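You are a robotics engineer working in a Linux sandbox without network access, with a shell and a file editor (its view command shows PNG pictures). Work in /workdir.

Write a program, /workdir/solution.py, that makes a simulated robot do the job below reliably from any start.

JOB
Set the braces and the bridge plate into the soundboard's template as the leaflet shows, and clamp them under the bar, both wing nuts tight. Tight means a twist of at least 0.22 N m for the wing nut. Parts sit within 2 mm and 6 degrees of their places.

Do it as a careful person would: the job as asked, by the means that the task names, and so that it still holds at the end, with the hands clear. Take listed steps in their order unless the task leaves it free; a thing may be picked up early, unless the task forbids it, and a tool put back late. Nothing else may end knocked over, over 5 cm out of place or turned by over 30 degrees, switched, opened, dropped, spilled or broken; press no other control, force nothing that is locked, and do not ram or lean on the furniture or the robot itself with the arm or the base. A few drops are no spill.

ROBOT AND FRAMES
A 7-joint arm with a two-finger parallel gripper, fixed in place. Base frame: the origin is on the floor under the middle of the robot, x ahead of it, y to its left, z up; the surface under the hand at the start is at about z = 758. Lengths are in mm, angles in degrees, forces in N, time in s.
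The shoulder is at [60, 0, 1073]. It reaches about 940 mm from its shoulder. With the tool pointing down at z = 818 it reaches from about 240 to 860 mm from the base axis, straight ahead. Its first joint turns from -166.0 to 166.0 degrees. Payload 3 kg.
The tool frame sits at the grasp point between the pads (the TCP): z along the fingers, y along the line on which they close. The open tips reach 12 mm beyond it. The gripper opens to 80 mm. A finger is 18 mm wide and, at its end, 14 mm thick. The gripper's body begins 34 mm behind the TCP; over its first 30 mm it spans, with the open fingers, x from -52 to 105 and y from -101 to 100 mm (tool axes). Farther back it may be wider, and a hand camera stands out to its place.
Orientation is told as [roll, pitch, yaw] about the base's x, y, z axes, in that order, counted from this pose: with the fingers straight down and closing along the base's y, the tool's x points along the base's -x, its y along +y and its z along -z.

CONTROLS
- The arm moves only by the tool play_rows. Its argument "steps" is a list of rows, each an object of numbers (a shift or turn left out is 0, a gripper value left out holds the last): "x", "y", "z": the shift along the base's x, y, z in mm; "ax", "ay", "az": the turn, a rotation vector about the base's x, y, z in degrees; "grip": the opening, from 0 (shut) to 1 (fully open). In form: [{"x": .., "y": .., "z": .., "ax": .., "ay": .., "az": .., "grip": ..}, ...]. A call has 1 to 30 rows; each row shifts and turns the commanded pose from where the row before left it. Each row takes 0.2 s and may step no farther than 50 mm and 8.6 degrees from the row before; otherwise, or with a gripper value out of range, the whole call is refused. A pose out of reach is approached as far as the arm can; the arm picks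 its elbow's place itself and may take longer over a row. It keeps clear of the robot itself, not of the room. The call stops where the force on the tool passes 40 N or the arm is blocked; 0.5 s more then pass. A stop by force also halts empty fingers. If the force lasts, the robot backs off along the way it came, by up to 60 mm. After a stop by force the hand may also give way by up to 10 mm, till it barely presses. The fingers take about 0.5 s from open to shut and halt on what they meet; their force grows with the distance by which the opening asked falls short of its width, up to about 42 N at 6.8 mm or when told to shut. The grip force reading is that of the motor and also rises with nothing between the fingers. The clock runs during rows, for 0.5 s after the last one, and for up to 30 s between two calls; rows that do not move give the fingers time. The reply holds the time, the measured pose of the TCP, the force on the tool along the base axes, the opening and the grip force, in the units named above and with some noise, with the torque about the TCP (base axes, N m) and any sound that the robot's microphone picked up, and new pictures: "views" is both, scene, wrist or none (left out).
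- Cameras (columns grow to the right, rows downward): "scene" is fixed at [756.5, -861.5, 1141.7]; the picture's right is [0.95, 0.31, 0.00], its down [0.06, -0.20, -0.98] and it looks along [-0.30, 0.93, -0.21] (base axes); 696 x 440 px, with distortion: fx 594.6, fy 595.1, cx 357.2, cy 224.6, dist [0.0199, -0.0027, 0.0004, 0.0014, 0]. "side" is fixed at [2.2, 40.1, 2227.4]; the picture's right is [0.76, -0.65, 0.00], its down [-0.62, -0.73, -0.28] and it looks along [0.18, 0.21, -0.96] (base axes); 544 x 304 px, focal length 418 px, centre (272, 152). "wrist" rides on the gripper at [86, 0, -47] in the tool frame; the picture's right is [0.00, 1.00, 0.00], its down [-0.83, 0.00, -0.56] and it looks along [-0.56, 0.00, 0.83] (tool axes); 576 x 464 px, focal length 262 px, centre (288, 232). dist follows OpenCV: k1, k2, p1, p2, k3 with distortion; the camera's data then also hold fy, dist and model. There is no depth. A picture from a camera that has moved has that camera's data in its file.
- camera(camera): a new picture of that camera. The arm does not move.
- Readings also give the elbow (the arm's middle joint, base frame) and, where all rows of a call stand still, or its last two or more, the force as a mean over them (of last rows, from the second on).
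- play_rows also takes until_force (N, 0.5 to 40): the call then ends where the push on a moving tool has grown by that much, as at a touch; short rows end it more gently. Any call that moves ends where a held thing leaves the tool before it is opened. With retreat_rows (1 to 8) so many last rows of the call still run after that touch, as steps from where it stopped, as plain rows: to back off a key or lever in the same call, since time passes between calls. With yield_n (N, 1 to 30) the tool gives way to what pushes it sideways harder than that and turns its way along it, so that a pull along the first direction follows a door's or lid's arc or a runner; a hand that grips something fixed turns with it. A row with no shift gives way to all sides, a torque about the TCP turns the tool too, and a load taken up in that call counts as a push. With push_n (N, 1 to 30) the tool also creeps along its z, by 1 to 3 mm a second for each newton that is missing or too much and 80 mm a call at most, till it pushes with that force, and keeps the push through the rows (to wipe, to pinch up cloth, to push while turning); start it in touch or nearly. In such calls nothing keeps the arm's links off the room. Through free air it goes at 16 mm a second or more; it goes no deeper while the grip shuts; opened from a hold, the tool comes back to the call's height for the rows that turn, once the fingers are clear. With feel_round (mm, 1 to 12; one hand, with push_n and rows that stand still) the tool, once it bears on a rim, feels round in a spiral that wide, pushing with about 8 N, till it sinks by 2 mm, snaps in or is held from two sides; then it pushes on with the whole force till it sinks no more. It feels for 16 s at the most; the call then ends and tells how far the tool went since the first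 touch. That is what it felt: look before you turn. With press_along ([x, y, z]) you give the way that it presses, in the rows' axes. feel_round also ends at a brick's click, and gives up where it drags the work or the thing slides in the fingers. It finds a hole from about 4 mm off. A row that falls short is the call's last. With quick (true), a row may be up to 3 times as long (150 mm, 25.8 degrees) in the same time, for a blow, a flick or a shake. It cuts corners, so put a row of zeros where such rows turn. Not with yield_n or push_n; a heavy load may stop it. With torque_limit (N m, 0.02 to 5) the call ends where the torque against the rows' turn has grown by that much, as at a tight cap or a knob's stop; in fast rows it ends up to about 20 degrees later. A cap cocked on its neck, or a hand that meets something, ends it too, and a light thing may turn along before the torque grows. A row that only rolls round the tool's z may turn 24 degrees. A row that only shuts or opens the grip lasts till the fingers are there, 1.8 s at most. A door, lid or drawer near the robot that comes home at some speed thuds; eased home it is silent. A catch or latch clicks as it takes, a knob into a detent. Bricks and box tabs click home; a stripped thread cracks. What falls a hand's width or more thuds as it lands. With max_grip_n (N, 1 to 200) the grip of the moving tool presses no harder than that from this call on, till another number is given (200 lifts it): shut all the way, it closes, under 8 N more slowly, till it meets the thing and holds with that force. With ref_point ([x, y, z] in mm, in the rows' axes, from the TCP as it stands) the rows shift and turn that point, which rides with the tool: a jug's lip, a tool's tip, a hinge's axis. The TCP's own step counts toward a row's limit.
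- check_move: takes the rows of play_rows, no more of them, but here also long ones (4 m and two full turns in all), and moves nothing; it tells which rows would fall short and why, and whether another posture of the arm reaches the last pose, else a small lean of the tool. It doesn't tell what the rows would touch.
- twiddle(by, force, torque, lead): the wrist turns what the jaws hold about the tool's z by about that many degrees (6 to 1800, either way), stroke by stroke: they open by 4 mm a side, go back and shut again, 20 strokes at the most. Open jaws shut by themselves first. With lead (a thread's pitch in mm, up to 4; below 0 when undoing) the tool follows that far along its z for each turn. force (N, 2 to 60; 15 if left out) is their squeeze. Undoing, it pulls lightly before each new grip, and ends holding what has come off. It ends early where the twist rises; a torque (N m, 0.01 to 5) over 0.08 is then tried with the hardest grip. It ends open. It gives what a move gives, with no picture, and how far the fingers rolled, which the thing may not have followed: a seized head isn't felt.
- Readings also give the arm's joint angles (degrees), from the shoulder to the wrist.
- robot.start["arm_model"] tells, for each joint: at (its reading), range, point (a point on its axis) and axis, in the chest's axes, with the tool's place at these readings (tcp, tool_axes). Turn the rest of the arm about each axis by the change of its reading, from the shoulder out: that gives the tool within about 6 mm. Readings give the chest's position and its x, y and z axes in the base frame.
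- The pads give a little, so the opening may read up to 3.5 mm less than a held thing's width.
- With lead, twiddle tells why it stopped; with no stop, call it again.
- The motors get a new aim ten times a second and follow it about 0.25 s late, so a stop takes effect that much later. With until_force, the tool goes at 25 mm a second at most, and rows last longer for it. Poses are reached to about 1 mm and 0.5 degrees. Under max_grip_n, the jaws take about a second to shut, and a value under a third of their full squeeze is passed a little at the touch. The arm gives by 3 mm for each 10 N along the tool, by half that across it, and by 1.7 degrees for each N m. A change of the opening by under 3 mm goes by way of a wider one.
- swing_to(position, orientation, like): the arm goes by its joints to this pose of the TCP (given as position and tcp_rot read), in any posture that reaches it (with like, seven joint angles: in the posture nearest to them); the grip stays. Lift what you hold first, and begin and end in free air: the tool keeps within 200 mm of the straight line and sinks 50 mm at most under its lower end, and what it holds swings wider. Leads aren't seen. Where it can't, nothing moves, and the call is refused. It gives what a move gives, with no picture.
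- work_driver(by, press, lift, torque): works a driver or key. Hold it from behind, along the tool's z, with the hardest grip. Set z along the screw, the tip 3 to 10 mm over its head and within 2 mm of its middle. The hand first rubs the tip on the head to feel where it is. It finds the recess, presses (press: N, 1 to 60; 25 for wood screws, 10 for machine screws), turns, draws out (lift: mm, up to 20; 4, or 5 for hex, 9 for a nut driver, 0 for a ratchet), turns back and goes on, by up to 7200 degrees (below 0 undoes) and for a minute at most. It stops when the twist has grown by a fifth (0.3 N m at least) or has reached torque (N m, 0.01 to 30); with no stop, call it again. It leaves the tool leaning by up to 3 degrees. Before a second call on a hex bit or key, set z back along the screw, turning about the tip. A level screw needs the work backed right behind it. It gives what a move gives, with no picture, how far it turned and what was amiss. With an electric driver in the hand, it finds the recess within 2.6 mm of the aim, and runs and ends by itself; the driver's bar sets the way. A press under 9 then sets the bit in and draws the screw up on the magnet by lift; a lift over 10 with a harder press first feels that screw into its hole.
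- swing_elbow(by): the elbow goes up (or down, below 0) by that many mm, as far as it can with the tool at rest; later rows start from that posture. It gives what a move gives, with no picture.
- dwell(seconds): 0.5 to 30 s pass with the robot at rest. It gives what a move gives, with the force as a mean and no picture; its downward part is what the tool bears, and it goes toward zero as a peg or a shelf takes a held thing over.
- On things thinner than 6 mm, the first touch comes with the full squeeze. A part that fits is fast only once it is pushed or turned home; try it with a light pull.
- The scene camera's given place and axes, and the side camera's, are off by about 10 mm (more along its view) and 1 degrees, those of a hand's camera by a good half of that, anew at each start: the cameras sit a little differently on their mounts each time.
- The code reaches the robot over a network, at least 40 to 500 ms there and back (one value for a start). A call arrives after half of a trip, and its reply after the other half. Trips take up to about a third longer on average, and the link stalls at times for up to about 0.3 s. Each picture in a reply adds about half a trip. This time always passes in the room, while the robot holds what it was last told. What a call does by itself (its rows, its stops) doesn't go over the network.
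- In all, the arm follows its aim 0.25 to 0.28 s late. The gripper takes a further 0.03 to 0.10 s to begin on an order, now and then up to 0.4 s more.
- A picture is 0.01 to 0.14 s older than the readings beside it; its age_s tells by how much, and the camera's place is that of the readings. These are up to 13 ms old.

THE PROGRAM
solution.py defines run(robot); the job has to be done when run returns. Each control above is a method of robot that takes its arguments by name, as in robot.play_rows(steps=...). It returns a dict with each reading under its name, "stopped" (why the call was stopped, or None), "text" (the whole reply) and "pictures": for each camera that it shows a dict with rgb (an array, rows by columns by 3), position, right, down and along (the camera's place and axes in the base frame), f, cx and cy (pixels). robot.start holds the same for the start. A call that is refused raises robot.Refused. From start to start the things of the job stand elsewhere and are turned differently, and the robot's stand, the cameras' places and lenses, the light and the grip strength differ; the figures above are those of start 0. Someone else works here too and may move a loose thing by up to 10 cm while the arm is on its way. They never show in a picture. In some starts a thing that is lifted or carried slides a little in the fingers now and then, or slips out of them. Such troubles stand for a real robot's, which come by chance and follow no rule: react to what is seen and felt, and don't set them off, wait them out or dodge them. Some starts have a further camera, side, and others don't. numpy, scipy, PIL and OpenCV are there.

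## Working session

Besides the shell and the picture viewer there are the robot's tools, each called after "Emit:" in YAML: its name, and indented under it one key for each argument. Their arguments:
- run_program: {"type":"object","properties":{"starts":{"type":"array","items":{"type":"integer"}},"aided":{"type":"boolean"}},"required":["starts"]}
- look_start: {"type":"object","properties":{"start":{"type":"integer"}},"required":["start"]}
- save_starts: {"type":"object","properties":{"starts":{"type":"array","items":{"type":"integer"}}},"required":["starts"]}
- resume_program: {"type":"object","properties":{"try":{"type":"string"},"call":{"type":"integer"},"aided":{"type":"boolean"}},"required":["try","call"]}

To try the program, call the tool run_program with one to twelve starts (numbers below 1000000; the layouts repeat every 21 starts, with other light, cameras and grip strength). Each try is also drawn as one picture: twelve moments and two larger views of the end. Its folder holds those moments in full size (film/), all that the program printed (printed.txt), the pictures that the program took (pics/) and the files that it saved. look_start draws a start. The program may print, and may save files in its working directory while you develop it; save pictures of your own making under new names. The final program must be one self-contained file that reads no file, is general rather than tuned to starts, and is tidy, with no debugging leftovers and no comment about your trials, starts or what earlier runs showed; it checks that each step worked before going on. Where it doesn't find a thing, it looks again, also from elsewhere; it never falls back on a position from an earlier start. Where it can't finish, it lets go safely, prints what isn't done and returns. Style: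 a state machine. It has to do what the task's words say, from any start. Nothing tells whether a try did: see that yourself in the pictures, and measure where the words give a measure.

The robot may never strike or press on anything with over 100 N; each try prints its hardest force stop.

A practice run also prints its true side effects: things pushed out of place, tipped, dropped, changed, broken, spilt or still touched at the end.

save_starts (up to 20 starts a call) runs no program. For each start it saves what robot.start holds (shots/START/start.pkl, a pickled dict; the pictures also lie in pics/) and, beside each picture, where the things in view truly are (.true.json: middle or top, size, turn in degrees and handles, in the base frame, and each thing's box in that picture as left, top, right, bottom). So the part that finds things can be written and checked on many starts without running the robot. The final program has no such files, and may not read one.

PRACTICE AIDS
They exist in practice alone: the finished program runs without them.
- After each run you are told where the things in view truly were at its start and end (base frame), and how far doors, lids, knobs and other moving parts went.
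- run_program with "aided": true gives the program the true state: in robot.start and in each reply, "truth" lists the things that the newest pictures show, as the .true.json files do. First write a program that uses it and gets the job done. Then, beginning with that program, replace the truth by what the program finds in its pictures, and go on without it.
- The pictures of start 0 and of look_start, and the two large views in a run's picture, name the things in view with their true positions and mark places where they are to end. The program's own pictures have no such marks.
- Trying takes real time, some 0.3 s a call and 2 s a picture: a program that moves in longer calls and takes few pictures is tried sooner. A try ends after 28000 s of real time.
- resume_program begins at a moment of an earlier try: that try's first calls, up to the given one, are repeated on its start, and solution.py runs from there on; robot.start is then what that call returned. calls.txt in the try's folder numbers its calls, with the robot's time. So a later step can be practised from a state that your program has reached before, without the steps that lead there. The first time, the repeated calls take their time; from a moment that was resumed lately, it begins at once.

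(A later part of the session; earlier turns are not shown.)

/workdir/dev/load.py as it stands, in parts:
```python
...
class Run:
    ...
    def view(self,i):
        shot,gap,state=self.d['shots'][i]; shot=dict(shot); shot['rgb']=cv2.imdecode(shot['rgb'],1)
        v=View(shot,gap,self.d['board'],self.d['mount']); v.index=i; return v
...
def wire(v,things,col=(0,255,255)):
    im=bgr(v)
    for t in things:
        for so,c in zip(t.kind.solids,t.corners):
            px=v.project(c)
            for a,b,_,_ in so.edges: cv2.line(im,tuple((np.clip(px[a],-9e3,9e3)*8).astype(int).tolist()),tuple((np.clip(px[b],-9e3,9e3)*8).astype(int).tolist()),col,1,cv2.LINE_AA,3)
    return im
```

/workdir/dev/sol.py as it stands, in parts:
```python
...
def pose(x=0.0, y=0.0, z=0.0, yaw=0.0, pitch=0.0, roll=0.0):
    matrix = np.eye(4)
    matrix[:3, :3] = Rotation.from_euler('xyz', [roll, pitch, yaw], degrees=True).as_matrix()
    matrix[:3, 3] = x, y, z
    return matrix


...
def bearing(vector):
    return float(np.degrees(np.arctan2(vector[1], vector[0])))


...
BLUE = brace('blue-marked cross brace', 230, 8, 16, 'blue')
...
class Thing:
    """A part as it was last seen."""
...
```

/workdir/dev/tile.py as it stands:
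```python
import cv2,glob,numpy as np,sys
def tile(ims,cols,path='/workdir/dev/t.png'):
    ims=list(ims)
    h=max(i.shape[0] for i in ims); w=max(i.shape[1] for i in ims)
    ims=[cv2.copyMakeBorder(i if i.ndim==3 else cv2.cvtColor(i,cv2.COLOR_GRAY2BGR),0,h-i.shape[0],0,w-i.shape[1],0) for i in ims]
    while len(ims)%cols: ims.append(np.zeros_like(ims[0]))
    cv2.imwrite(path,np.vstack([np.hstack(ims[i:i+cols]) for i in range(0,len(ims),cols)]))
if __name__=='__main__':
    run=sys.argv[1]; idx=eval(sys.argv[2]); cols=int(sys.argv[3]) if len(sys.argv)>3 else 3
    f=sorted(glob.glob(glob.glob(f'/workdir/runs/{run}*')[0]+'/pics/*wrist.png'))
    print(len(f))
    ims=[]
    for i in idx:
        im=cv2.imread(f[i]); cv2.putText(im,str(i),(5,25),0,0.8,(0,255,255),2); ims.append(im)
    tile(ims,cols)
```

```bash
cd /workdir && cat dev/src/35_trace.py dev/src/50_arm.py; cat dev/lg.sh; cat dev/health.py | head -60
```

```text
# ---------------------------------------------------------------------------- a strayed part

EDGE_BINS = 12
ANYHOW = (2, 2, 2, 3, 2, 3)
# Poses tried, their spreads in mm, the blur in pixels, and how many are kept.
SEARCH_ROUNDS = [(30000, (2, 5, 10, 20), 3, 100), (6000, (1, 2, 5), 2, 20), (3000, (0.5, 1), 1.5, 6)]


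def edge_distances(view):
    """Distances to the nearest edge, as one picture for each direction, one below the other."""
    smooth = cv2.GaussianBlur(view.lab * np.float32((1, 2, 2)), (0, 0), 0.8)
    across, down = (cv2.Sobel(smooth, cv2.CV_32F, *order) for order in ((1, 0), (0, 1)))
    channel = (across ** 2 + down ** 2).argmax(2)[..., None]
    across, down = (np.take_along_axis(slope, channel, 2)[..., 0] for slope in (across, down))
    edges = cv2.Canny(across.astype(np.int16), down.astype(np.int16), 10, 20, L2gradient=True) > 0
    direction = np.degrees(np.arctan2(across, -down))
    askew = [np.abs(wrap(2 * direction - 360 * k / EDGE_BINS)) > 36 for k in range(EDGE_BINS)]
    return np.concatenate([cv2.distanceTransform(np.uint8(~edges | mask), cv2.DIST_L2, 5) for mask in askew])


def settle(kind, places, terrain):
    """The poses in which a part would rest on the terrain at some places (x, y, yaw)."""
    along = np.linspace(3 - kind.length / 2, kind.length / 2 - 3, max(kind.length // 6, 9))
    axes = np.c_[np.cos(np.radians(places[:, 2])), np.sin(np.radians(places[:, 2]))]
    ground = sample(terrain, places[:, None, :2] + along[:, None] * axes[:, None] - MAP_ORIGIN)
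    slopes = np.linspace(-1, 1, 21) * np.abs(np.linspace(-1, 1, 21)) * min(0.6, 40 / kind.length)
    heights = np.array([(ground - slope * along).max(1) + abs(slope) for slope in slopes])
    pitch = -np.degrees(np.arctan(slopes[heights.argmin(0)]))
    poses = np.tile(np.eye(4), (len(places), 1, 1))
    poses[:, :3, :3] = Rotation.from_euler('yz', np.c_[pitch, places[:, 2]], degrees=True).as_matrix()
    poses[:, :3, 3] = np.c_[places[:, :2], heights.min(0)]
    return poses


def is_sunk(thing, terrain):
    """Whether a thing would be deeper in the terrain than a slot allows."""
    points = thing.underside
    return np.median(sample(terrain, points[:, :2] - MAP_ORIGIN) - points[:, 2]) > 5.5


def edge_merit(kind, poses, views, distances, blur):
    """How near the rim of a part's top comes to edges in the views, for many poses."""
    points, tangents, _, _ = outline(Thing(kind, np.eye(4)), (0, 0, 1e4))
    sides = [np.flatnonzero(side) for side in four_sides(kind, points, tangents)]
    shares = []
    for side in (side[::len(side) // 6 + 1] for side in sides):
        rim, ahead = (np.swapaxes(poses[:, :3, :3] @ local.T + poses[:, :3, 3:], 1, 2)
                      for local in (points[side], points[side] + tangents[side]))
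        near, seen = 0.1, 1
        for view, distance in zip(views, distances):
            pixels = view.project(rim)
            shown = sample(view.open_area, pixels)
            right, down = np.moveaxis(view.project(ahead) - pixels, -1, 0)
            pixels[..., 1] += np.round(np.arctan2(down, right) / np.pi * EDGE_BINS) % EDGE_BINS * len(view.rgb)
            near += np.sum(shown / (1 + (sample(distance, pixels) / blur) ** 2), axis=1)
            seen += shown.sum(1)
        shares.append(near / seen)
    return np.sqrt(shares[0] * shares[1]) * shares[2] * shares[3]


def trace(kind, trail, views, terrain):
    """Searches round a trail of poses for a part at rest. Returns it and its support."""
    chance = np.random.default_rng(0)
    ground = cv2.dilate(terrain, np.ones((7, 7)))
    distances = [edge_distances(view) for view in views]
    step = np.array([1, 1, 115 / kind.length])
    found = []
    for posture in postures(kind):
        places = np.array([(*place[:2, 3], bearing(place[:3, 0]) + flip) for place in trail
                           for flip in ((0, 180) if posture.toppled_from else (0,))])
        for count, spreads, blur, keep in SEARCH_ROUNDS:
            scatter = chance.normal(size=(count, 3)) * chance.choice(spreads, (count, 1))
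            places = chance.choice(places, count) + scatter * step
            poses = settle(posture, places, ground)
            order = np.argsort(-edge_merit(posture, poses, views, distances, blur))
            distinct = np.unique(np.round(places[order] / (6 * step)), axis=0, return_index=True)[1]
            best = order[np.sort(distinct)[:keep]]
            places, poses = places[best], poses[best]
        found += [fit(Thing(posture, place), views, ANYHOW, (5, 3, 2, 1.5)) for place in poses]
    found = [(thing, support * (not is_sunk(thing, terrain))) for thing, support in found]
    thing, support = max(found, key=lambda pair: pair[1])
    if thing.kind.mark:
        ways = [thing, Thing(kind, thing.pose @ pose(yaw=180))]
        thing = max(ways, key=lambda way: mark_strength(way, views))
    return thing, support


def mark_strength(thing, views):
    """How strongly a cross brace shows the colour of its mark at the mark's place."""
    pixels = [sample(view.log_rgb, view.project(core(thing)[1])) for view in views]
    red, green, blue = np.concatenate(pixels).mean(0)
    return red - green if thing.kind.mark == 'red' else blue - red


# ---------------------------------------------------------------------------- the arm

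FELL_SHORT = 'out of reach, approached as far as the arm can'


class Arm:
    """Moves the tool to poses in the board frame and takes pictures."""

    def __init__(self, robot):
        self.robot = robot
        self.reading = robot.start
        self.board, self.mount = np.eye(4), NOMINAL_MOUNT
        self.bias = np.zeros(6)
        self.first_view = self.view_of(robot.start)
        self.aim = self.tool
        model = robot.start['arm_model']
        self.shoulder_in_base = np.add(robot.start['chest position'], model['point'][0])

    def read_pose(self):
        return hand_pose(*self.reading['position'], *self.reading['tcp_rot'][::-1])

    @property
    def tool(self):
        """The measured pose of the tool, in agreement with the camera's poses."""
        return inv(self.board) @ stepped(self.read_pose(), self.bias)

    @property
    def shoulder(self):
        return apply(inv(self.board), self.shoulder_in_base)

    @property
    def gap(self):
        return self.reading['finger_gap']

    @property
    def force(self):
        """The force on the tool in the board's axes."""
        return self.board[:3, :3].T @ self.reading.get('mean force', self.reading['contact_force'])

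    def adopt(self, board, mount):
        self.aim = inv(board) @ self.board @ self.aim
        self.board, self.mount = board, mount

    def view_of(self, reply):
        view = View(reply['pictures']['wrist'], self.gap, self.board, self.mount)
        self.bias = step_between(self.read_pose(), view.tool_in_base)
        return view

    def look(self):
        """Lets the arm come to rest and takes a picture."""
        self.play([self.aim], views='wrist')
        return self.view_of(self.reading)

    def rows(self, path, gaps=None):
        rows = []
        for i, (start, end) in enumerate(zip([self.aim, *path], path)):
            step = step_between(self.board @ start, self.board @ end)
            rows.append(dict(zip(('x', 'y', 'z', 'ax', 'ay', 'az'), map(float, step))))
            if gaps is not None and i < len(gaps) and gaps[i] is not None:
                rows[-1]['grip'] = float(np.clip(gaps[i] / FULL_GAP, 0, 1))
        return rows

    def play(self, path, gaps=None, **options):
        """Goes through poses, one in each row. Returns why it stopped early, or None."""
        rows = self.rows(path, gaps)
        for first in range(0, len(rows), 30):
            self.reading = self.robot.play_rows(steps=rows[first:first + 30], **options)
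            stopped = self.reading['stopped'] or self.reading.get(FELL_SHORT)
            if stopped:
                self.aim = self.tool
                if 'left the tool' in stopped:
                    raise Trouble('the part has left the hand')
                return stopped
        self.aim = self.tool if 'push_n' in options else path[-1]
        return None

    def follow(self, path, gaps=None, **options):
        stopped = self.play(path, gaps, **options)
        if stopped:
            raise Trouble(f'the arm was stopped ({stopped})')

    def raise_elbow(self):
        """Left alone, the elbow drifts to one side until the first joint runs out of travel."""
        if abs(self.reading['joint angles'][2]) > 20:
            self.reading = self.robot.swing_elbow(by=300)
            self.aim = self.tool

    def unwind(self):
        """High in the air, takes an arm that is wound up back to its plain posture."""
        if abs(self.reading['joint angles'][2]) > 70:
            self.play(line(self.aim, raised(self.aim, max(330 - self.aim[2, 3], 0))))
            position, orientation = self.reading['position'], self.reading['tcp_rot']
            like = [bearing(position - self.shoulder_in_base), 10, 0, 110, 0, 60, -45]
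            self.reading = self.robot.swing_to(position=position, orientation=orientation, like=like)
            self.aim = self.tool

    def set_gap(self, gap):
        self.follow([self.aim], [gap])

    def rise(self, height):
        self.follow(line(self.aim, raised(self.aim, height), 15))

    def correct(self, goal, tolerance):
        """Makes up for the error with which the free arm has come to rest at a goal."""
        for bound in tolerance * np.array([1, 2, 3]):
            error = step_between(self.tool, goal)
            if norm(error[:3]) < bound and norm(error[3:]) < bound / 2:
                return
            self.aim = self.tool
            if self.play([*line(self.aim, goal, 3), goal], until_force=5):
                return

    def lower(self, z, force, pace=1.5):
        """Goes straight down to a height. Tells whether it touched something on the way."""
        goal = raised(self.aim, z - self.tool[2, 3])
        return self.play(line(self.aim, goal, pace), until_force=force) is not None

    def press(self, path, force, **options):
        """Goes through poses while pushing straight down. Returns why it stopped early, or None."""
        return self.play(path, push_n=force, press_along=[0, 0, -1], **options)

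    def twist(self):
        """The torque against a clockwise turn, as a mean of some readings."""
        torques = []
        for _ in range(3):
            self.follow([self.aim])
            torques.append(self.reading['torque'][2])
        return np.mean(torques)


#!/bin/bash
# compact log: lg.sh RUNPREFIX
grep -v -E "^(choose|carry|check_seated)|correct|take/lower|loose|torque_limit': 0.2}  " $(ls -d /workdir/runs/$1* | head -1)/log.txt | sed -e "s/{'until_force': \([0-9]\)}//; s/[a-z_]*\/line_up\/regard_held\/fit_held/line/; s/take\/regard_held\/fit_held/lift/; s/ T \[.*gap/ gap/; s/np.float64//; s/array//g; s/it sank and bears again, or is held from two sides/SANK/; s/{'push_n': 8, 'feel_round': [0-9]}/feel/; s/slide False cpu [0-9]*//; s/  */ /g" | cut -c1-170
import sys,glob,re,ast,numpy as np
num=lambda s:[float(x) for x in re.findall(r'-?\d+\.?\d*(?:e-?\d+)?',s)]
for d in sorted(sum((glob.glob(f'/workdir/runs/{p}*') for p in sys.argv[1:]),[])):
    L=open(d+'/log.txt').read().split('\n'); J=open(d+'/joints.txt').read().split('\n')[:-1]
    js=np.array([num(l[l.index('['):l.index(']')]) for l in J])
    states=[l.split()[0] for l in L if l and l[0]!=' ']
    odd={s:states.count(s) for s in('slide_clear','stand_up','search','survey','press_home','inspect','recover','find_board') if states.count(s)>(s in('survey','inspect','find_board'))}
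    cs=[(num(l[l.index('['):l.index(']')]),float(l[l.index(']')+1:].split()[0]),l.split()[2]) for l in L if 'fit check_seated' in l or 'fit inspect' in l]
    hv=[(float(l[l.index(']')+1:].split()[0]),l.split()[2]) for l in L if '/hover' in l]
    feels=[];cur=None
    for l in L:
        if l.startswith('seat '): cur=[l.split()[1],0]; feels.append(cur)
        if 'feel_round' in l and cur and 'seat' in l: cur[1]+=1
    print(d.split('/')[-1],odd,'short',sum('row' in l for l in J),'|j3|',abs(js[:,2]).max(),'j7',js[:,6].min(),js[:,6].max(),'j6',js[:,5].min())
    print('   seated: min support',min((c[1],c[2]) for c in cs) if cs else None,'max off',max((max(map(abs,c[0][:3])),c[2]) for c in cs) if cs else None,'hover',min(hv),'feels',[f for f in feels if f[1]>1])
    for l in L:
        if 'TROUBLE' in l or 'SOUND' in l or 'passed' in l or ' trace' in l: print('  ',re.sub(' +',' ',l)[:170])
```

```bash
cd /workdir && dev/lg.sh 030_start7 | tail -70; ls runs/030_start7/pics | wc -l; cat dev/tail_log.py; cat dev/load.py
```

```text
 play seat/push_in/press {'push_n': 8, 'press_along': [0, 0, -1], 'feel_round': 3} in row 2: SANK [ 0.37 -0.52 -0.3 0.55 0.59 -0.2 ] F [-0.1 -0.98 7.33] gap 7.1
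 fit check_seated red-marked c [-0.61 -0.27 -0.35 -0.93 0.16 0.05] 0.82 pics [17, 18]
 part [-376.42 60.54 0. ] 109 grasp (([-80. , 0. , 17.7]), 180, ([0., 0.]), 20, (1.3)) 
take blue-marked cross brace t 135.0 pic 19
 fit take/hover blue-marked [0.5 0.41 0. 0. 0. 0.04] 0.62 pics [19]
 play take/come_down/lower [ 0.38 1.58 -0.02 -0.31 -0.2 0.36] F [ 0.36 -0.78 0.4 ] gap 20.0
 EXC carry/travel the part has left the hand at [-270.01 24.79 72.49] gap 0.0 t 155.3 stopped in row 20: the held thing left the tool; the commanded pose is now the measu
 TROUBLE the part has left the hand
recover blue-marked cross brace t 155.3 pic 20
search blue-marked cross brace t 156.8 pic 20
 trace blue-marked from [-336.08 77.08 55.5 ] to [-234.63 96.2 55.72] 64 -> [-275.08 106.33 1.62] [ 1.15 0.2 68.15] 0.53 pics [20, 21, 22]
 part [-275.08 106.33 1.62] 68 grasp None slide ((6.0), 0, ([0., 0.]), ([-19.49, 7.82])) cpu 0
slide_clear blue-marked cross brace t 166.6 pic 23
 fit slide_clear/hover blue-marked [-2.89 -1.97 0. -0. -0. -0.01] 0.17 pics [23]
 play slide_clear/come_down/lower [-0.07 0.15 -1.71 -0.19 -0.49 -0.02] F [-0.28 0.56 0.8 ] gap 69.5
 play slide_clear [-0.68 0.06 0.29 -0.06 0.1 -0.02] F [-0.21 -0.35 0.7 ] gap 69.5
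search blue-marked cross brace t 188.2 pic 24
 trace blue-marked from [-275.08 106.33 1.62] to [-289.01 111.91 1.62] 68 -> [-288.81 111.4 -0.02] [ 1.11 0.05 68.05] 0.41 pics [24, 25, 26]
survey blue-marked cross brace t 202.3 pic 27
 trace blue-marked from [-275.08 106.33 1.62] to [-289.01 111.91 1.62] 68 -> [-288.82 112.79 0.35] [ -5.13 -0.04 -111.98] 0.6 pics [33, 35, 31]
 trace blue-marked from [ 582.31 -148.9 0. ] to [ 582.31 -148.9 0. ] 170 -> [589.11 -88.74 2.4 ] [6.87 2.72 3.88] 0.13 pics [28, 29, 27]
 trace blue-marked from [587.95 -78.18 0. ] to [587.95 -78.18 0. ] 170 -> [651.73 -28.25 2.33] [ 21.13 0.72 -71.4 ] 0.19 pics [28, 29, 27]
 trace blue-marked from [588.89 -28. 0. ] to [588.89 -28. 0. ] 170 -> [645.47 -30.51 -0.1 ] [ -2.68 2.49 -72.17] 0.15 pics [29, 28, 30]
 trace blue-marked from [596.24 60.71 0. ] to [596.24 60.71 0. ] 170 -> [641.08 10.4 -2.33] [ -8.56 -3.42 118.27] LYING 0.14 pics [29, 28, 30]
 trace blue-marked from [-287.31 118.72 0. ] to [-287.31 118.72 0. ] 170 -> [-288.82 112.79 0.35] [ -5.13 -0.04 -111.98] 0.6 pics [33, 35, 31]
 trace blue-marked from [-230. -130. 24.] to [-130. -10. 24.] 170 -> [-110.09 -42. 24.32] [ -8.05 -2.1 -84.54] 0.11 pics [34, 33, 35]
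 trace blue-marked from [-230. 10. 24.] to [-130. 130. 24.] 170 -> [-134.52 131.54 19.9 ] [-11.87 0.71 -9.91] LYING 0.14 pics [34, 35, 33]
 trace blue-marked from [-110. -130. 24.] to [-10. -10. 24.] 170 -> [-33.05 -51.83 35.8 ] [-1.44 0.63 44.96] 0.26 pics [34, 35, 36]
 trace blue-marked from [-110. 10. 24.] to [-10. 130. 24.] 170 -> [ -2.4 143.99 46.8 ] [ 16. 6.2 -56.6] 0.18 pics [35, 34, 33]
 trace blue-marked from [ 10. -130. 24.] to [110. -10. 24.] 170 -> [121.1 -42.59 28.26] [ 24.08 0.26 -89.73] 0.34 pics [36, 35, 34]
 trace blue-marked from [10. 10. 24.] to [110. 130. 24.] 170 -> [ 51.79 132.67 30.92] [-18.91 -5.21 31.96] 0.22 pics [35, 36, 30]
 trace blue-marked from [ 130. -130. 24.] to [230. -10. 24.] 170 -> [122.64 -35.57 18.59] [-14.6 -2.45 -91.26] LYING 0.17 pics [36, 30, 35]
 trace blue-marked from [130. 10. 24.] to [230. 130. 24.] 170 -> [129.64 -25.3 24.3 ] [-17.58 -0.05 -90.03] LYING 0.22 pics [30, 36, 35]
search blue-marked cross brace t 256.7 pic 38
 trace blue-marked from [-288.82 112.79 0.35] to [-288.82 112.79 0.35] -112 -> [-285.63 118.53 0.92] [ 0.34 -0.69 67.93] 0.35 pics [38, 39, 40]
survey blue-marked cross brace t 297.2 pic 41
 trace blue-marked from [-288.82 112.79 0.35] to [-288.82 112.79 0.35] -112 -> [-288.29 110.32 8.65] [ 5.68 -0.3 67.79] 0.64 pics [47, 46]
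 trace blue-marked from [ 582.38 -149.08 0. ] to [ 582.38 -149.08 0. ] 170 -> [589.36 -87.12 -0.59] [ -8.06 -3.42 -176.3 ] 0.2 pics [42, 43, 41]
 trace blue-marked from [589.49 -79.47 0. ] to [589.49 -79.47 0. ] 170 -> [579.41 -86.15 12.71] [ -18.03 -6.66 -177.32] 0.2 pics [42, 43, 41]
 trace blue-marked from [588.86 -28.49 0. ] to [588.86 -28.49 0. ] 170 -> [644.58 -30.71 0.04] [ -5.36 2.22 -72.74] 0.21 pics [42, 43, 44]
 trace blue-marked from [-287.88 117.47 0. ] to [-287.88 117.47 0. ] 170 -> [-288.28 110.35 8.62] [ 5.69 -0.29 67.77] 0.65 pics [47, 46]
 trace blue-marked from [596.51 61.51 0. ] to [596.51 61.51 0. ] 170 -> [614.56 107.41 -1.11] [-1.14 0.27 3.05] LYING 0.09 pics [42, 43]
 trace blue-marked from [-230. -130. 24.] to [-130. -10. 24.] 170 -> [-126.95 -76. 28.41] [ -0.54 -4.21 -78.4 ] 0.17 pics [48, 45, 47]
 trace blue-marked from [-230. 10. 24.] to [-130. 130. 24.] 170 -> [-158. 125.4 27.09] [ 2.68 -4.79 72.74] 0.11 pics [48, 47, 45]
 trace blue-marked from [-110. -130. 24.] to [-10. -10. 24.] 170 -> [-33.15 -50.18 33.27] [ -0.03 -0.18 -137. ] 0.14 pics [48, 51, 50]
 trace blue-marked from [-110. 10. 24.] to [-10. 130. 24.] 170 -> [-27.12 34.85 31.34] [ 14.05 -0.02 140.24] LYING 0.16 pics [49, 48, 47]
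 trace blue-marked from [ 10. -130. 24.] to [110. -10. 24.] 170 -> [ 4.95 18.63 36.35] [ 1.94 5.21 136.77] 0.2 pics [50, 49, 51]
 trace blue-marked from [10. 10. 24.] to [110. 130. 24.] 170 -> [116.51 20.8 21.68] [ 0.36 -0.83 -89.95] 0.2 pics [49, 50, 48]
 trace blue-marked from [ 130. -130. 24.] to [230. -10. 24.] 170 -> [128.55 -37.55 26.03] [ 1.71 0.52 -90.05] LYING 0.24 pics [50, 44, 49]
 trace blue-marked from [130. 10. 24.] to [230. 130. 24.] 170 -> [137.75 -18.66 24.07] [-6.37 4.87 97.8 ] LYING 0.21 pics [50, 44, 43]
search blue-marked cross brace t 350.4 pic 52
 trace blue-marked from [-288.28 110.35 8.62] to [-288.28 110.35 8.62] 68 -> [-285.03 120.69 0.21] [ 0.94 -0.11 68.04] 0.35 pics [52, 53, 54]
survey blue-marked cross brace t 391.0 pic 55
 trace blue-marked from [-288.28 110.35 8.62] to [-288.28 110.35 8.62] 68 -> [-289.16 112.92 1.45] [ -6.95 -1.2 -111.81] 0.58 pics [61, 59, 60]
 trace blue-marked from [ 582.83 -149.38 0. ] to [ 582.83 -149.38 0. ] 170 -> [ 628.45 -130.47 -0.35] [ 5.73 -0.39 -108.81] LYING 0.1 pics [56, 57]
 trace blue-marked from [588.57 -78.86 0. ] to [588.57 -78.86 0. ] 170 -> [585.5 -89.48 7.89] [ -20.21 -4.43 -175.55] LYING 0.13 pics [56, 57]
 trace blue-marked from [587.82 -28.06 0. ] to [587.82 -28.06 0. ] 170 -> [641.09 -32.56 1.79] [ -5.58 1.78 -74.61] 0.18 pics [56, 57]
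 trace blue-marked from [-289.76 111.14 0. ] to [-289.76 111.14 0. ] 170 -> [-289.16 112.91 1.46] [ -6.97 -1.21 -111.8 ] 0.58 pics [61, 59, 60]
 trace blue-marked from [595.84 61.14 0. ] to [595.84 61.14 0. ] 170 -> [577.19 121.76 -0.27] [ -4.77 3.9 -87.02] LYING 0.2 pics [57, 56]
 trace blue-marked from [-230. -130. 24.] to [-130. -10. 24.] 170 -> [-110.07 -138.69 15.7 ] [5.74 0.12 0.09] 0.22 pics [62, 59, 63]
 trace blue-marked from [-230. 10. 24.] to [-130. 130. 24.] 170 -> [-157.58 129.64 13.98] [ 12.69 -5.62 -176.19] LYING 0.26 pics [62, 61]
 trace blue-marked from [-110. -130. 24.] to [-10. -10. 24.] 170 -> [-89.66 -37.56 27.19] [ 17.82 1.03 104.85] LYING 0.23 pics [62, 63, 65]
 trace blue-marked from [-110. 10. 24.] to [-10. 130. 24.] 170 -> [-1.99 19.34 31.87] [ -2.92 -6.7 -44.77] 0.41 pics [63, 62, 64]
 trace blue-marked from [ 10. -130. 24.] to [110. -10. 24.] 170 -> [121.69 -46.95 19.68] [-11.97 0.34 -89.72] LYING 0.28 pics [64, 65, 62]
 trace blue-marked from [10. 10. 24.] to [110. 130. 24.] 170 -> [ 37.69 135.31 38.05] [ 0.08 -7.22 37.07] 0.18 pics [63, 64, 58]
 trace blue-marked from [ 130. -130. 24.] to [230. -10. 24.] 170 -> [134.12 -29.7 28.69] [ 22.36 -0.42 -89.84] LYING 0.28 pics [64, 58, 55]
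 trace blue-marked from [130. 10. 24.] to [230. 130. 24.] 170 -> [129.21 21.72 25.09] [ 5.39 1.15 90.12] 0.23 pics [58, 64, 57]
search blue-marked cross brace t 444.0 pic 66
 trace blue-marked from [-289.16 112.92 1.45] to [-289.16 112.92 1.45] -112 -> [-285.87 117.98 0.76] [ 0.58 -0.77 67.99] 0.35 pics [66, 67, 68]
finish blue-marked cross brace t 484.1 pic 69
142

import pickle,time,sys,inspect
np.set_printoptions(precision=2,suppress=True,linewidth=250)
_LOG=open('log.txt','w'); _FITS=[]; _SHOTS=[]; _J={}
def _log(*a): print(*a,file=_LOG,flush=True)
def _who():
    return '/'.join(f.function for f in inspect.stack(0)[2:7][::-1] if f.function not in('run','_play','_fit','follow','<module>','_state','<listcomp>'))
_fit0=fit
def _fit(thing,views,slack,*a,**k):
    out=_fit0(thing,views,slack,*a,**k); who=_who()
    if 'find_' not in who and 'trace' not in who:
        _log('   fit',who,thing.kind.name[:12],step_between(np.eye(4),inv(thing.pose)@out[0].pose),round(out[1],2),'pics',[v.index for v in views])
        _FITS.append((who,thing.kind.name+'~'*bool(thing.kind.toppled_from),thing.pose.copy(),out[0].pose.copy(),out[1],[v.index for v in views]))
    return out
fit=_fit
_trace0=trace
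def trace(kind,trail,views,terrain):
    th,s=_trace0(kind,trail,views,terrain); j=_J['job']
    _log('   trace',kind.name[:12],'from',trail[0][:3,3],'to',trail[-1][:3,3],round(bearing(trail[-1][:3,0])),'->',th.pose[:3,3],Rotation.from_matrix(th.pose[:3,:3]).as_euler('xyz',degrees=True),'LYING'*bool(th.kind.toppled_from),round(s,2),'pics',[v.index for v in views])
    _FITS.append(('trace',kind.name+'~'*bool(th.kind.toppled_from),trail[-1],th.pose.copy(),s,[v.index for v in views],trail,[(x.kind.name,x.pose.copy()) for x in j.bench.loose+j.bench.seated]))
    return th,s
_view0=Arm.view_of
def _view(self,reply):
    v=_view0(self,reply); v.index=len(_SHOTS)
    shot=dict(reply['pictures']['wrist']); shot['rgb']=cv2.imencode('.png',np.ascontiguousarray(shot['rgb']))[1]
    _SHOTS.append((shot,self.gap,_J.get('state'))); return v
Arm.view_of=_view
_play0=Arm.play
def _play(self,path,gaps=None,**o):
    try: st=_play0(self,path,gaps,**o)
    except Exception as e:
        _log('   EXC',_who(),e,'at',self.tool[:3,3],'gap',self.gap,'t',self.reading['clock'],self.reading['stopped']); raise
    if st or (set(o)-{'views'}):
        j=_J['job']; ref=j.grasp.seat@j.hold if j.hold is not None and j.grasp and _J['state'] in('seat','start_nut','press_home') else path[-1]
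        _log('   play',_who(),{k:v for k,v in o.items()},(st or '').split(';')[0].replace('the force on the tool changed by as much as was asked','TOUCH')[8:90],step_between(ref,self.tool),'F',self.force,'T',self.reading['torque'],'gap',self.gap)
    if 'sound' in self.reading['text']: _log('   SOUND',[l for l in self.reading['text'].split('\n') if 'sound' in l])
    return st
Arm.play=_play
def _wrap_state(name):
    f=getattr(Job,name)
    def _state(self):
        _J['state']=name; _J['job']=self; t=time.process_time()
        _log(name,self.steps[0][0].name if self.steps else '','t',self.arm.reading['clock'],'pic',len(_SHOTS))
        try: nxt=f(self)
        except Exception as e: _log('  TROUBLE',e); raise
        finally:
            pickle.dump(dict(shots=_SHOTS,fits=_FITS,board=self.arm.board,mount=self.arm.mount,shoulder=self.arm.shoulder),open('log.pkl','wb'))
        if name=='survey':
            _log('   loose',[(x.kind.name[:6],*np.round(x.pose[:3,3]).astype(int).tolist(),round(bearing(x.pose[:3,0]))) for x in self.bench.loose],'cpu',round(time.process_time()-t))
            _FITS.append(('bench',[(x.kind.name,x.pose.copy()) for x in self.bench.loose],[(x.kind.name,x.pose.copy()) for x in self.bench.seated],[k.name for k,_ in self.steps],len(_SHOTS)))
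        if name=='choose' and nxt in(self.take,self.slide_clear):
            g=self.grasp; _log('   part',self.part.pose[:3,3],round(bearing(self.part.pose[:3,0])),'grasp',g and (g.hold[:3,3],round(heading_and_lean(g.hold)[0]),heading_and_lean(g.hold)[1][:2],g.gap,round(g.cost,1)),'slide',nxt==self.slide_clear and (self.slide[0].play,self.slide[0].skew,heading_and_lean(self.slide[0].hold)[1][:2],self.slide[1][:2,3]),'cpu',round(time.process_time()-t))
        return nxt
    _state.__name__=name; setattr(Job,name,_state)
for _n in ('find_board calibrate survey choose slide_clear take carry seat check_seated start_nut run_nut_down recover finish inspect stand_up search press_home').split():
    if hasattr(Job,_n): _wrap_state(_n)
_JLOG=open('joints.txt','w')
_play1=Arm.play
def _play(self,path,gaps=None,**o):
    try: return _play1(self,path,gaps,**o)
    finally: print(self.reading['clock'],_J.get('state'),self.reading['joint angles'],self.reading['elbow'],self.reading['position'],self.reading['tcp_rot'][2],*[v for k,v in self.reading.items() if 'out of reach' in k],file=_JLOG,flush=True)
Arm.play=_play
import sys,glob,pickle,json,numpy as np,cv2
sys.path.insert(0,'/workdir/dev')
from tile import tile
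import sol
from sol import *
def load(s):
    d=pickle.load(open(glob.glob(f'/workdir/runs/00[89]_start{s}/survey.pkl')[0],'rb'))
    views=[View(sh,g,d['board'],d['mount']) for sh,g,j in d['shots']]
    return d,views
def truth(s,board):
    out={}
    for f in glob.glob(f'/workdir/shots/{s}/pics/*.true.json'):
        for t in json.load(open(f))['things']:
            out[(t['name'],tuple(t['centre']))]=t
    res=[]
    for t in out.values():
        p=inv(board)@pose(*t['centre'],t['yaw'])
        res.append((t['name'],p[:3,3],bearing(p[:3,0]),t['size']))
    return res
def bgr(v): return v.rgb[...,::-1].copy()
KN={k.name:k for k in (RED,BLUE,SHOULDER,LONG_BAR,SHORT_BAR,GRAFT,FINGER,PLATE,CLAMP,NUT)}
KN.update({k.name+'~':postures(k)[-1] for k in list(KN.values())})
def crop(v,thing,Z=5,reach=1.5,area=None,size=500,extra=()):
    px=np.clip(v.project(np.concatenate(thing.corners)),0,[576,464]); c=(px.min(0)+px.max(0))/2
    Z=min(Z,size/(np.ptp(px,axis=0).max()+16))
    M=np.array([[Z,0,size/2-Z*c[0]],[0,Z,size/2-Z*c[1]]])
    im=cv2.warpAffine(bgr(v),M,(size,size),flags=cv2.INTER_CUBIC)
    pts,_,_,n,f,st=match_outline(thing,v,reach)
    P=lambda p:tuple(np.round((M@[*p,1])*16).astype(int).tolist())
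    for p,q,s_,nn in zip(v.project(apply(thing.pose,pts)),f,st,n):
        ok=s_>4 and abs((p-q)@nn)<0.9
        cv2.circle(im,P(p),24,(255,255,0) if ok else (255,0,255),-1,cv2.LINE_AA,4)
        if s_>4: cv2.line(im,P(p),P(q),(0,0,255),1,cv2.LINE_AA,4)
    return im
def tthing(s,d,name,i=0):
    n,p,y,size=[t for t in truth(s,d['board']) if t[0]==name][i]
    k=KN[n]; return Thing(k,pose(*p[:2],14 if k is PLATE else 0,y+(90 if k is PLATE else 0)))
def bench(s):
    B=Bench.__new__(Bench); B.fixed,B.clutter,B.surface,B.region,th,sh=pickle.load(open(f'/tmp/bench{s}.pkl','rb'))
    B.loose=[Thing(KN[n],p) for n,p in th]; B.seated=[]; B.rests=[Thing(REST,raised(x.pose,-14)) for x in B.loose if x.kind is PLATE]; B.clutter&=~footprint([c for t in B.rests for c in t.corners],16)
    return B,sh
class Run:
    def __init__(self,name):
        self.dir=sorted(glob.glob(f'/workdir/runs/{name}*'),key=len)[0]; self.d=pickle.load(open(self.dir+'/log.pkl','rb')); self.fits=[f for f in self.d['fits'] if f[0]!='bench']; self.benches=[f for f in self.d['fits'] if f[0]=='bench']
    def view(self,i):
        shot,gap,state=self.d['shots'][i]; shot=dict(shot); shot['rgb']=cv2.imdecode(shot['rgb'],1)
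        v=View(shot,gap,self.d['board'],self.d['mount']); v.index=i; return v
    def fit_at(self,pic): return [f for f in self.fits if pic in f[5]][-1]
def wire(v,things,col=(0,255,255)):
    im=bgr(v)
    for t in things:
        for so,c in zip(t.kind.solids,t.corners):
            px=v.project(c)
            for a,b,_,_ in so.edges: cv2.line(im,tuple((np.clip(px[a],-9e3,9e3)*8).astype(int).tolist()),tuple((np.clip(px[b],-9e3,9e3)*8).astype(int).tolist()),col,1,cv2.LINE_AA,3)
    return im
```

```bash
cd /workdir/dev && cat show3.py && python3 - <<'E'
from load import *
r=Run('030_start7')
p=inv(r.d['board'])@pose(373,739,748,23)
print(p[:3,3],bearing(p[:3,0]))
t=Thing(BLUE,pose(*p[:2,3],0,bearing(p[:3,0])))
ims=[wire(r.view(i),[]) for i in (20,21,22,24,25,26)]
cv2.imwrite('t.png',np.vstack([np.hstack(ims[:3]),np.hstack(ims[3:])]))
E
```

```text
# show3.py cols RUN:pic ...  (full pictures from several runs)
from load import *
ims=[];Rs={}
for a in sys.argv[2:]:
    r,i=a.split(':'); R=Rs.setdefault(r,None) or Run(r); Rs[r]=R
    im=bgr(R.view(int(i))); cv2.putText(im,a,(5,25),0,0.7,(0,255,255),2); ims.append(im)
tile(ims,int(sys.argv[1]))
[-290.10400975  110.67665337    8.01104835] 68.14294665353339
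```

View /workdir/dev/t.png

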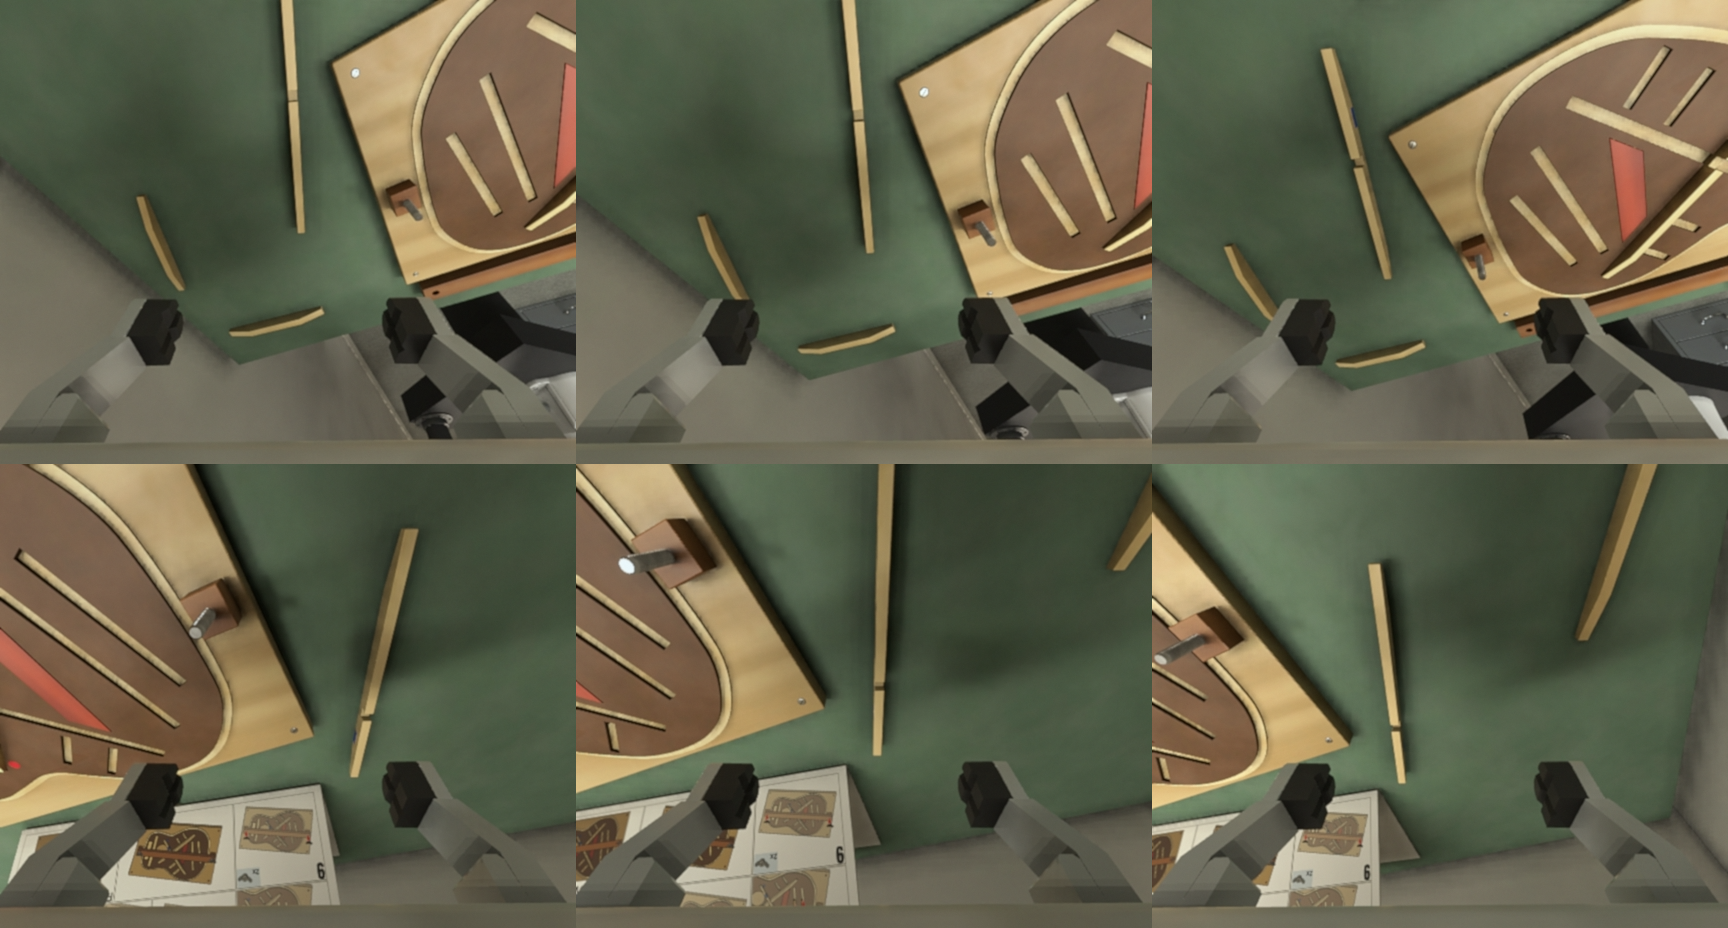

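```bash
cd /workdir && cat dev/src/10_model.py
```

```text
"""Dry fit of a soundboard: set the bridge plate and the braces, then clamp them under the bar.

Lengths are in mm and angles in degrees. Poses are 4 x 4 matrices. Once the hand camera is
calibrated they are given in the board frame: its origin lies on the bench under the middle of
the work board, x points to the neck end, y to the side of the red dot, and z up.
"""
from collections import namedtuple
from dataclasses import dataclass
from functools import cache, cached_property
from itertools import product

import cv2
import numpy as np
from numpy.linalg import inv, norm
from scipy.ndimage import gaussian_filter1d, map_coordinates
from scipy.optimize import least_squares
from scipy.spatial.transform import Rotation


class Trouble(Exception):
    """A step did not work."""


# ---------------------------------------------------------------------------- geometry

def pose(x=0.0, y=0.0, z=0.0, yaw=0.0, pitch=0.0, roll=0.0):
    matrix = np.eye(4)
    matrix[:3, :3] = Rotation.from_euler('xyz', [roll, pitch, yaw], degrees=True).as_matrix()
    matrix[:3, 3] = x, y, z
    return matrix


def motion(step):
    """The pose of a shift and a rotation vector, given as six numbers."""
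    matrix = np.eye(4)
    matrix[:3, :3] = Rotation.from_rotvec(step[3:], degrees=True).as_matrix()
    matrix[:3, 3] = step[:3]
    return matrix


def step_between(start, end):
    """The shift and the rotation vector from one pose to another, in their common frame."""
    turn = Rotation.from_matrix(end[:3, :3] @ start[:3, :3].T).as_rotvec(degrees=True)
    return np.r_[end[:3, 3] - start[:3, 3], turn]


def stepped(start, step):
    """The inverse of step_between."""
    end = motion(step)
    end[:3, :3] = end[:3, :3] @ start[:3, :3]
    end[:3, 3] += start[:3, 3]
    return end


def raised(start, height):
    return pose(z=height) @ start


def apply(matrix, points):
    return np.asarray(points, float) @ matrix[:3, :3].T + matrix[:3, 3]


def bearing(vector):
    return float(np.degrees(np.arctan2(vector[1], vector[0])))


def wrap(angle):
    return (angle + 180) % 360 - 180


def rectangle(length, width):
    return np.array([[-1, -1], [1, -1], [1, 1], [-1, 1]]) * [length / 2, width / 2]


def circle(radius, corners):
    angles = np.arange(corners) * 2 * np.pi / corners
    return radius * np.c_[np.cos(angles), np.sin(angles)]


def at_height(points, z):
    return np.c_[points, np.broadcast_to(z, len(points))]


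def lattice(xs, ys, zs, spacing):
    """Points that fill a box."""
    axes = [np.linspace(low, high, int(np.ceil((high - low) / spacing)) + 1)
            for low, high in (xs, ys, zs)]
    return np.stack(np.meshgrid(*axes), -1).reshape(-1, 3)


class Prism:
    """A convex polygon drawn out along a vector."""

    def __init__(self, polygon, extent):
        polygon = np.asarray(polygon, float)
        n = len(polygon)
        self.corners = np.r_[polygon, polygon + extent]
        faces = [range(n), range(n, 2 * n)]
        faces += [(i, (i + 1) % n, n + (i + 1) % n, n + i) for i in range(n)]
        self.faces = [self.corners[list(face)] for face in faces]
        normals = []
        for face in self.faces:
            normal = np.cross(face[1] - face[0], face[2] - face[1])
            outward = np.sign(normal @ (face.mean(0) - self.corners.mean(0)))
            normals.append(normal * outward / norm(normal))
        self.normals = np.array(normals)
        # Each edge: its two corners and its two faces.
        self.edges = [edge for i in range(n) for edge in (
            (i, (i + 1) % n, 0, 2 + i), (n + i, n + (i + 1) % n, 1, 2 + i),
            (i, n + i, 2 + i, 2 + (i - 1) % n))]


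def slab(outline, bottom, top):
    return Prism(at_height(outline, bottom), (0, 0, top - bottom))


def upright(profile, width):
    """A prism whose profile stands in the x-z plane."""
    return Prism([(x, -width / 2, z) for x, z in profile], (0, width, 0))


# ---------------------------------------------------------------------------- the kit

@dataclass(frozen=True, eq=False)
class Kind:
    """A kind of part. Its frame: x along its length, the origin in the middle of its underside."""
    name: str
    length: float
    width: float
    height: float
    solids: tuple
    colour: str = 'spruce'
    mark: str = None
    toppled_from: 'Kind' = None

    def top(self, x):
        """Its height at x along its length."""
        if self.colour != 'spruce' or self.toppled_from:
            return self.height
        half = self.length / 2
        return float(np.interp(abs(x), [half - taper(self.length), half], [self.height, BRACE_END]))


def taper(length):
    return min(38.0, 0.3 * length)


def brace_profile(length, height):
    end, flat = length / 2, length / 2 - taper(length)
    return np.array([(-end, 0), (end, 0), (end, BRACE_END), (flat, height), (-flat, height),
                     (-end, BRACE_END)])


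def brace(name, length, width, height, mark=None):
    solids = [upright(brace_profile(length, height), width)]
    if mark:
        solids.append(slab(rectangle(16, width) + (MARK_X, 0), height - 6, height))
    return Kind(name, length, width, height, tuple(solids), mark=mark)


@cache
def postures(kind):
    """A kind, and for a tall brace also that brace on its side, with its foot toward -y."""
    if kind.colour != 'spruce' or kind.width > kind.height:
        return [kind]
    solid = slab(brace_profile(kind.length, kind.height) - (0, kind.height / 2), 0, kind.width)
    return [kind, Kind(kind.name, kind.length, kind.height, kind.width, (solid,), toppled_from=kind)]


def plate_outline(margin=0.0):
    long, short = 60 + margin * 2.41, 36 + margin * 0.41
    return np.array([(-long, -12 - margin), (long, -12 - margin),
                     (short, 12 + margin), (-short, 12 + margin)])


def wing(side):
    return upright([(side * x, z) for x, z in
                    [(7, 1), (11, 3), (19.5, 13), (19, 19.5), (14.5, 20), (7, 10)]], 3)


BRACE_END = 7.0
MARK_X, NOTCH_X = 66.0, 30.0
HUB_HEIGHT = 10.0
RED = brace('red-marked cross brace', 230, 8, 16, 'red')
BLUE = brace('blue-marked cross brace', 230, 8, 16, 'blue')
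SHOULDER = brace('wide shoulder brace', 160, 12, 16)
LONG_BAR = brace('long tone bar', 150, 8, 16)
SHORT_BAR = brace('short tone bar', 118, 8, 16)
GRAFT = brace('flat neck graft', 96, 18, 9)
FINGER = brace('finger brace', 40, 7, 13)
PLATE = Kind('bridge plate', 120, 24, 5, (slab(plate_outline(), 0, 5),), 'red')
CLAMP = Kind('clamp bar', 434, 28, 18, (slab(rectangle(434, 28), 0, 18),), 'brown')
NUT = Kind('wing nut', 39, 16, 20, (slab(circle(8, 12), 0, HUB_HEIGHT), wing(1), wing(-1)), 'steel')
REST = Kind('bridge plate rest', 100, 36, 14,
            (slab(rectangle(100, 36), 0, 4),
             *(slab(rectangle(5, 28) + (x, 0), 4, 14) for x in (-26, 26))), 'brown')

LEAFLET_SLOPE = 0.51
BOARD_TOP, SLOT_FLOOR, TEMPLATE_TOP, BLOCK_TOP, STUD_TOP = 18.0, 20.5, 24.0, 36.2, 68.0
SLOT_PLAY = 0.5
STUD_X = (-202.0, 202.0)
BOARD_SIZE = (450, 284)
FIXTURE = [slab(rectangle(*BOARD_SIZE), 0, BOARD_TOP),
           *(slab(rectangle(24, 28) + (x, 0), BOARD_TOP, BLOCK_TOP) for x in STUD_X),
           *(slab(circle(4, 8) + (x, 0), BLOCK_TOP, STUD_TOP) for x in STUD_X)]
HALF_TEMPLATE = np.array([(-175, 30), (-171, 60), (-150, 99), (-120, 122), (-90, 129), (-50, 127), (-25, 117),
                          (25, 87), (48, 82), (120, 96), (148, 89), (166, 71), (174, 35)])
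TEMPLATE = np.r_[HALF_TEMPLATE, HALF_TEMPLATE[::-1] * (1, -1)]
SOUND_HOLE = circle(34, 24) + (76, 0)
THREAD_PITCH = 1.25
DOTS = {'red': np.array([60, 59.5, TEMPLATE_TOP]), 'blue': np.array([60, -59.5, TEMPLATE_TOP])}
CROSSING = np.array([18.05, 0.0])

# The leaflet's order. Within its last step for braces the low graft goes first, since a finger
# does not fit between the two.
SLOTS = [
    (PLATE, pose(-48, 0, SLOT_FLOOR, -90)),
    (RED, pose(-3.16, -21.21, SLOT_FLOOR, 45)),
    (BLUE, pose(-3.16, 21.21, SLOT_FLOOR, -45)),
    (LONG_BAR, pose(-98, 6, SLOT_FLOOR, -75)),
    (SHORT_BAR, pose(-130, -14, SLOT_FLOOR, -72)),
    (FINGER, pose(-30.7, 92.7, SLOT_FLOOR, 45)),
    (FINGER, pose(-2.44, 64.43, SLOT_FLOOR, 45)),
    (FINGER, pose(-30.7, -92.7, SLOT_FLOOR, -45)),
    (FINGER, pose(-2.44, -64.43, SLOT_FLOOR, -45)),
    (GRAFT, pose(153.1, 0, SLOT_FLOOR, 90)),
    (SHOULDER, pose(126.1, 0, SLOT_FLOOR, 90)),
]
CLAMP_SEAT = pose(z=BLOCK_TOP)


@dataclass(eq=False)
class Thing:
    """A part as it was last seen."""
    kind: Kind
    pose: np.ndarray

    @property
    def corners(self):
        return [apply(self.pose, solid.corners) for solid in self.kind.solids]

    @property
    def stance(self):
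        """Its pose without any tilt about its length, as it will be between the pads."""
        return pose(*self.pose[:3, 3], bearing(self.pose[:3, 0]), -np.degrees(np.arcsin(self.pose[2, 0])))

    @property
    def underside(self):
        x, y = self.kind.length / 2, self.kind.width / 2
        return apply(self.pose, lattice((-x, x), (-y, y), (0, 0), 4))


# ---------------------------------------------------------------------------- the hand

DOWN = np.diag([-1.0, 1.0, -1.0, 1.0])
NOMINAL_MOUNT = np.array([[0, -0.8267, -0.5626, 85.7], [1, 0, 0, 0],
                          [0, -0.5626, 0.8267, -47.3], [0, 0, 0, 1]])
FULL_GAP = 80.0
TIP = 12.2
PAD_HALF_WIDTH = 9.0
# Sections of a finger: z, its inner and its outer face from the pad, and half of its width.
FINGER_LEVELS = [(TIP, 0, 14, 9), (-7, 0, 15, 9), (-26, 4, 28, 11), (-45, 0, 28, 12)]


def hand_pose(x, y, z, heading, pitch=0.0, roll=0.0):
    """The tool pointing down, its camera looking toward the heading."""
    return pose(x, y, z, heading, pitch, roll) @ DOWN


def heading_and_lean(tool):
    """Splits a tool pose into a turn about the vertical and a lean (a rotation vector)."""
    axis = np.cross([0, 0, -1.0], tool[:3, 2])
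    lean = axis / max(norm(axis), 1e-9) * np.degrees(np.arccos(np.clip(-tool[2, 2], -1, 1)))
    level = Rotation.from_rotvec(-lean, degrees=True).apply(-tool[:3, 0])
    return bearing(level), lean


def finger_blocks(gap):
    """Convex pieces that enclose the two fingers, as corner points in the tool frame."""
    return [np.array([(sx * half, side * (gap / 2 + y), z) for z, inner, outer, half in pair
                      for y in (inner, outer) for sx in (-1, 1)])
            for side in (-1, 1) for pair in zip(FINGER_LEVELS, FINGER_LEVELS[1:])]
```

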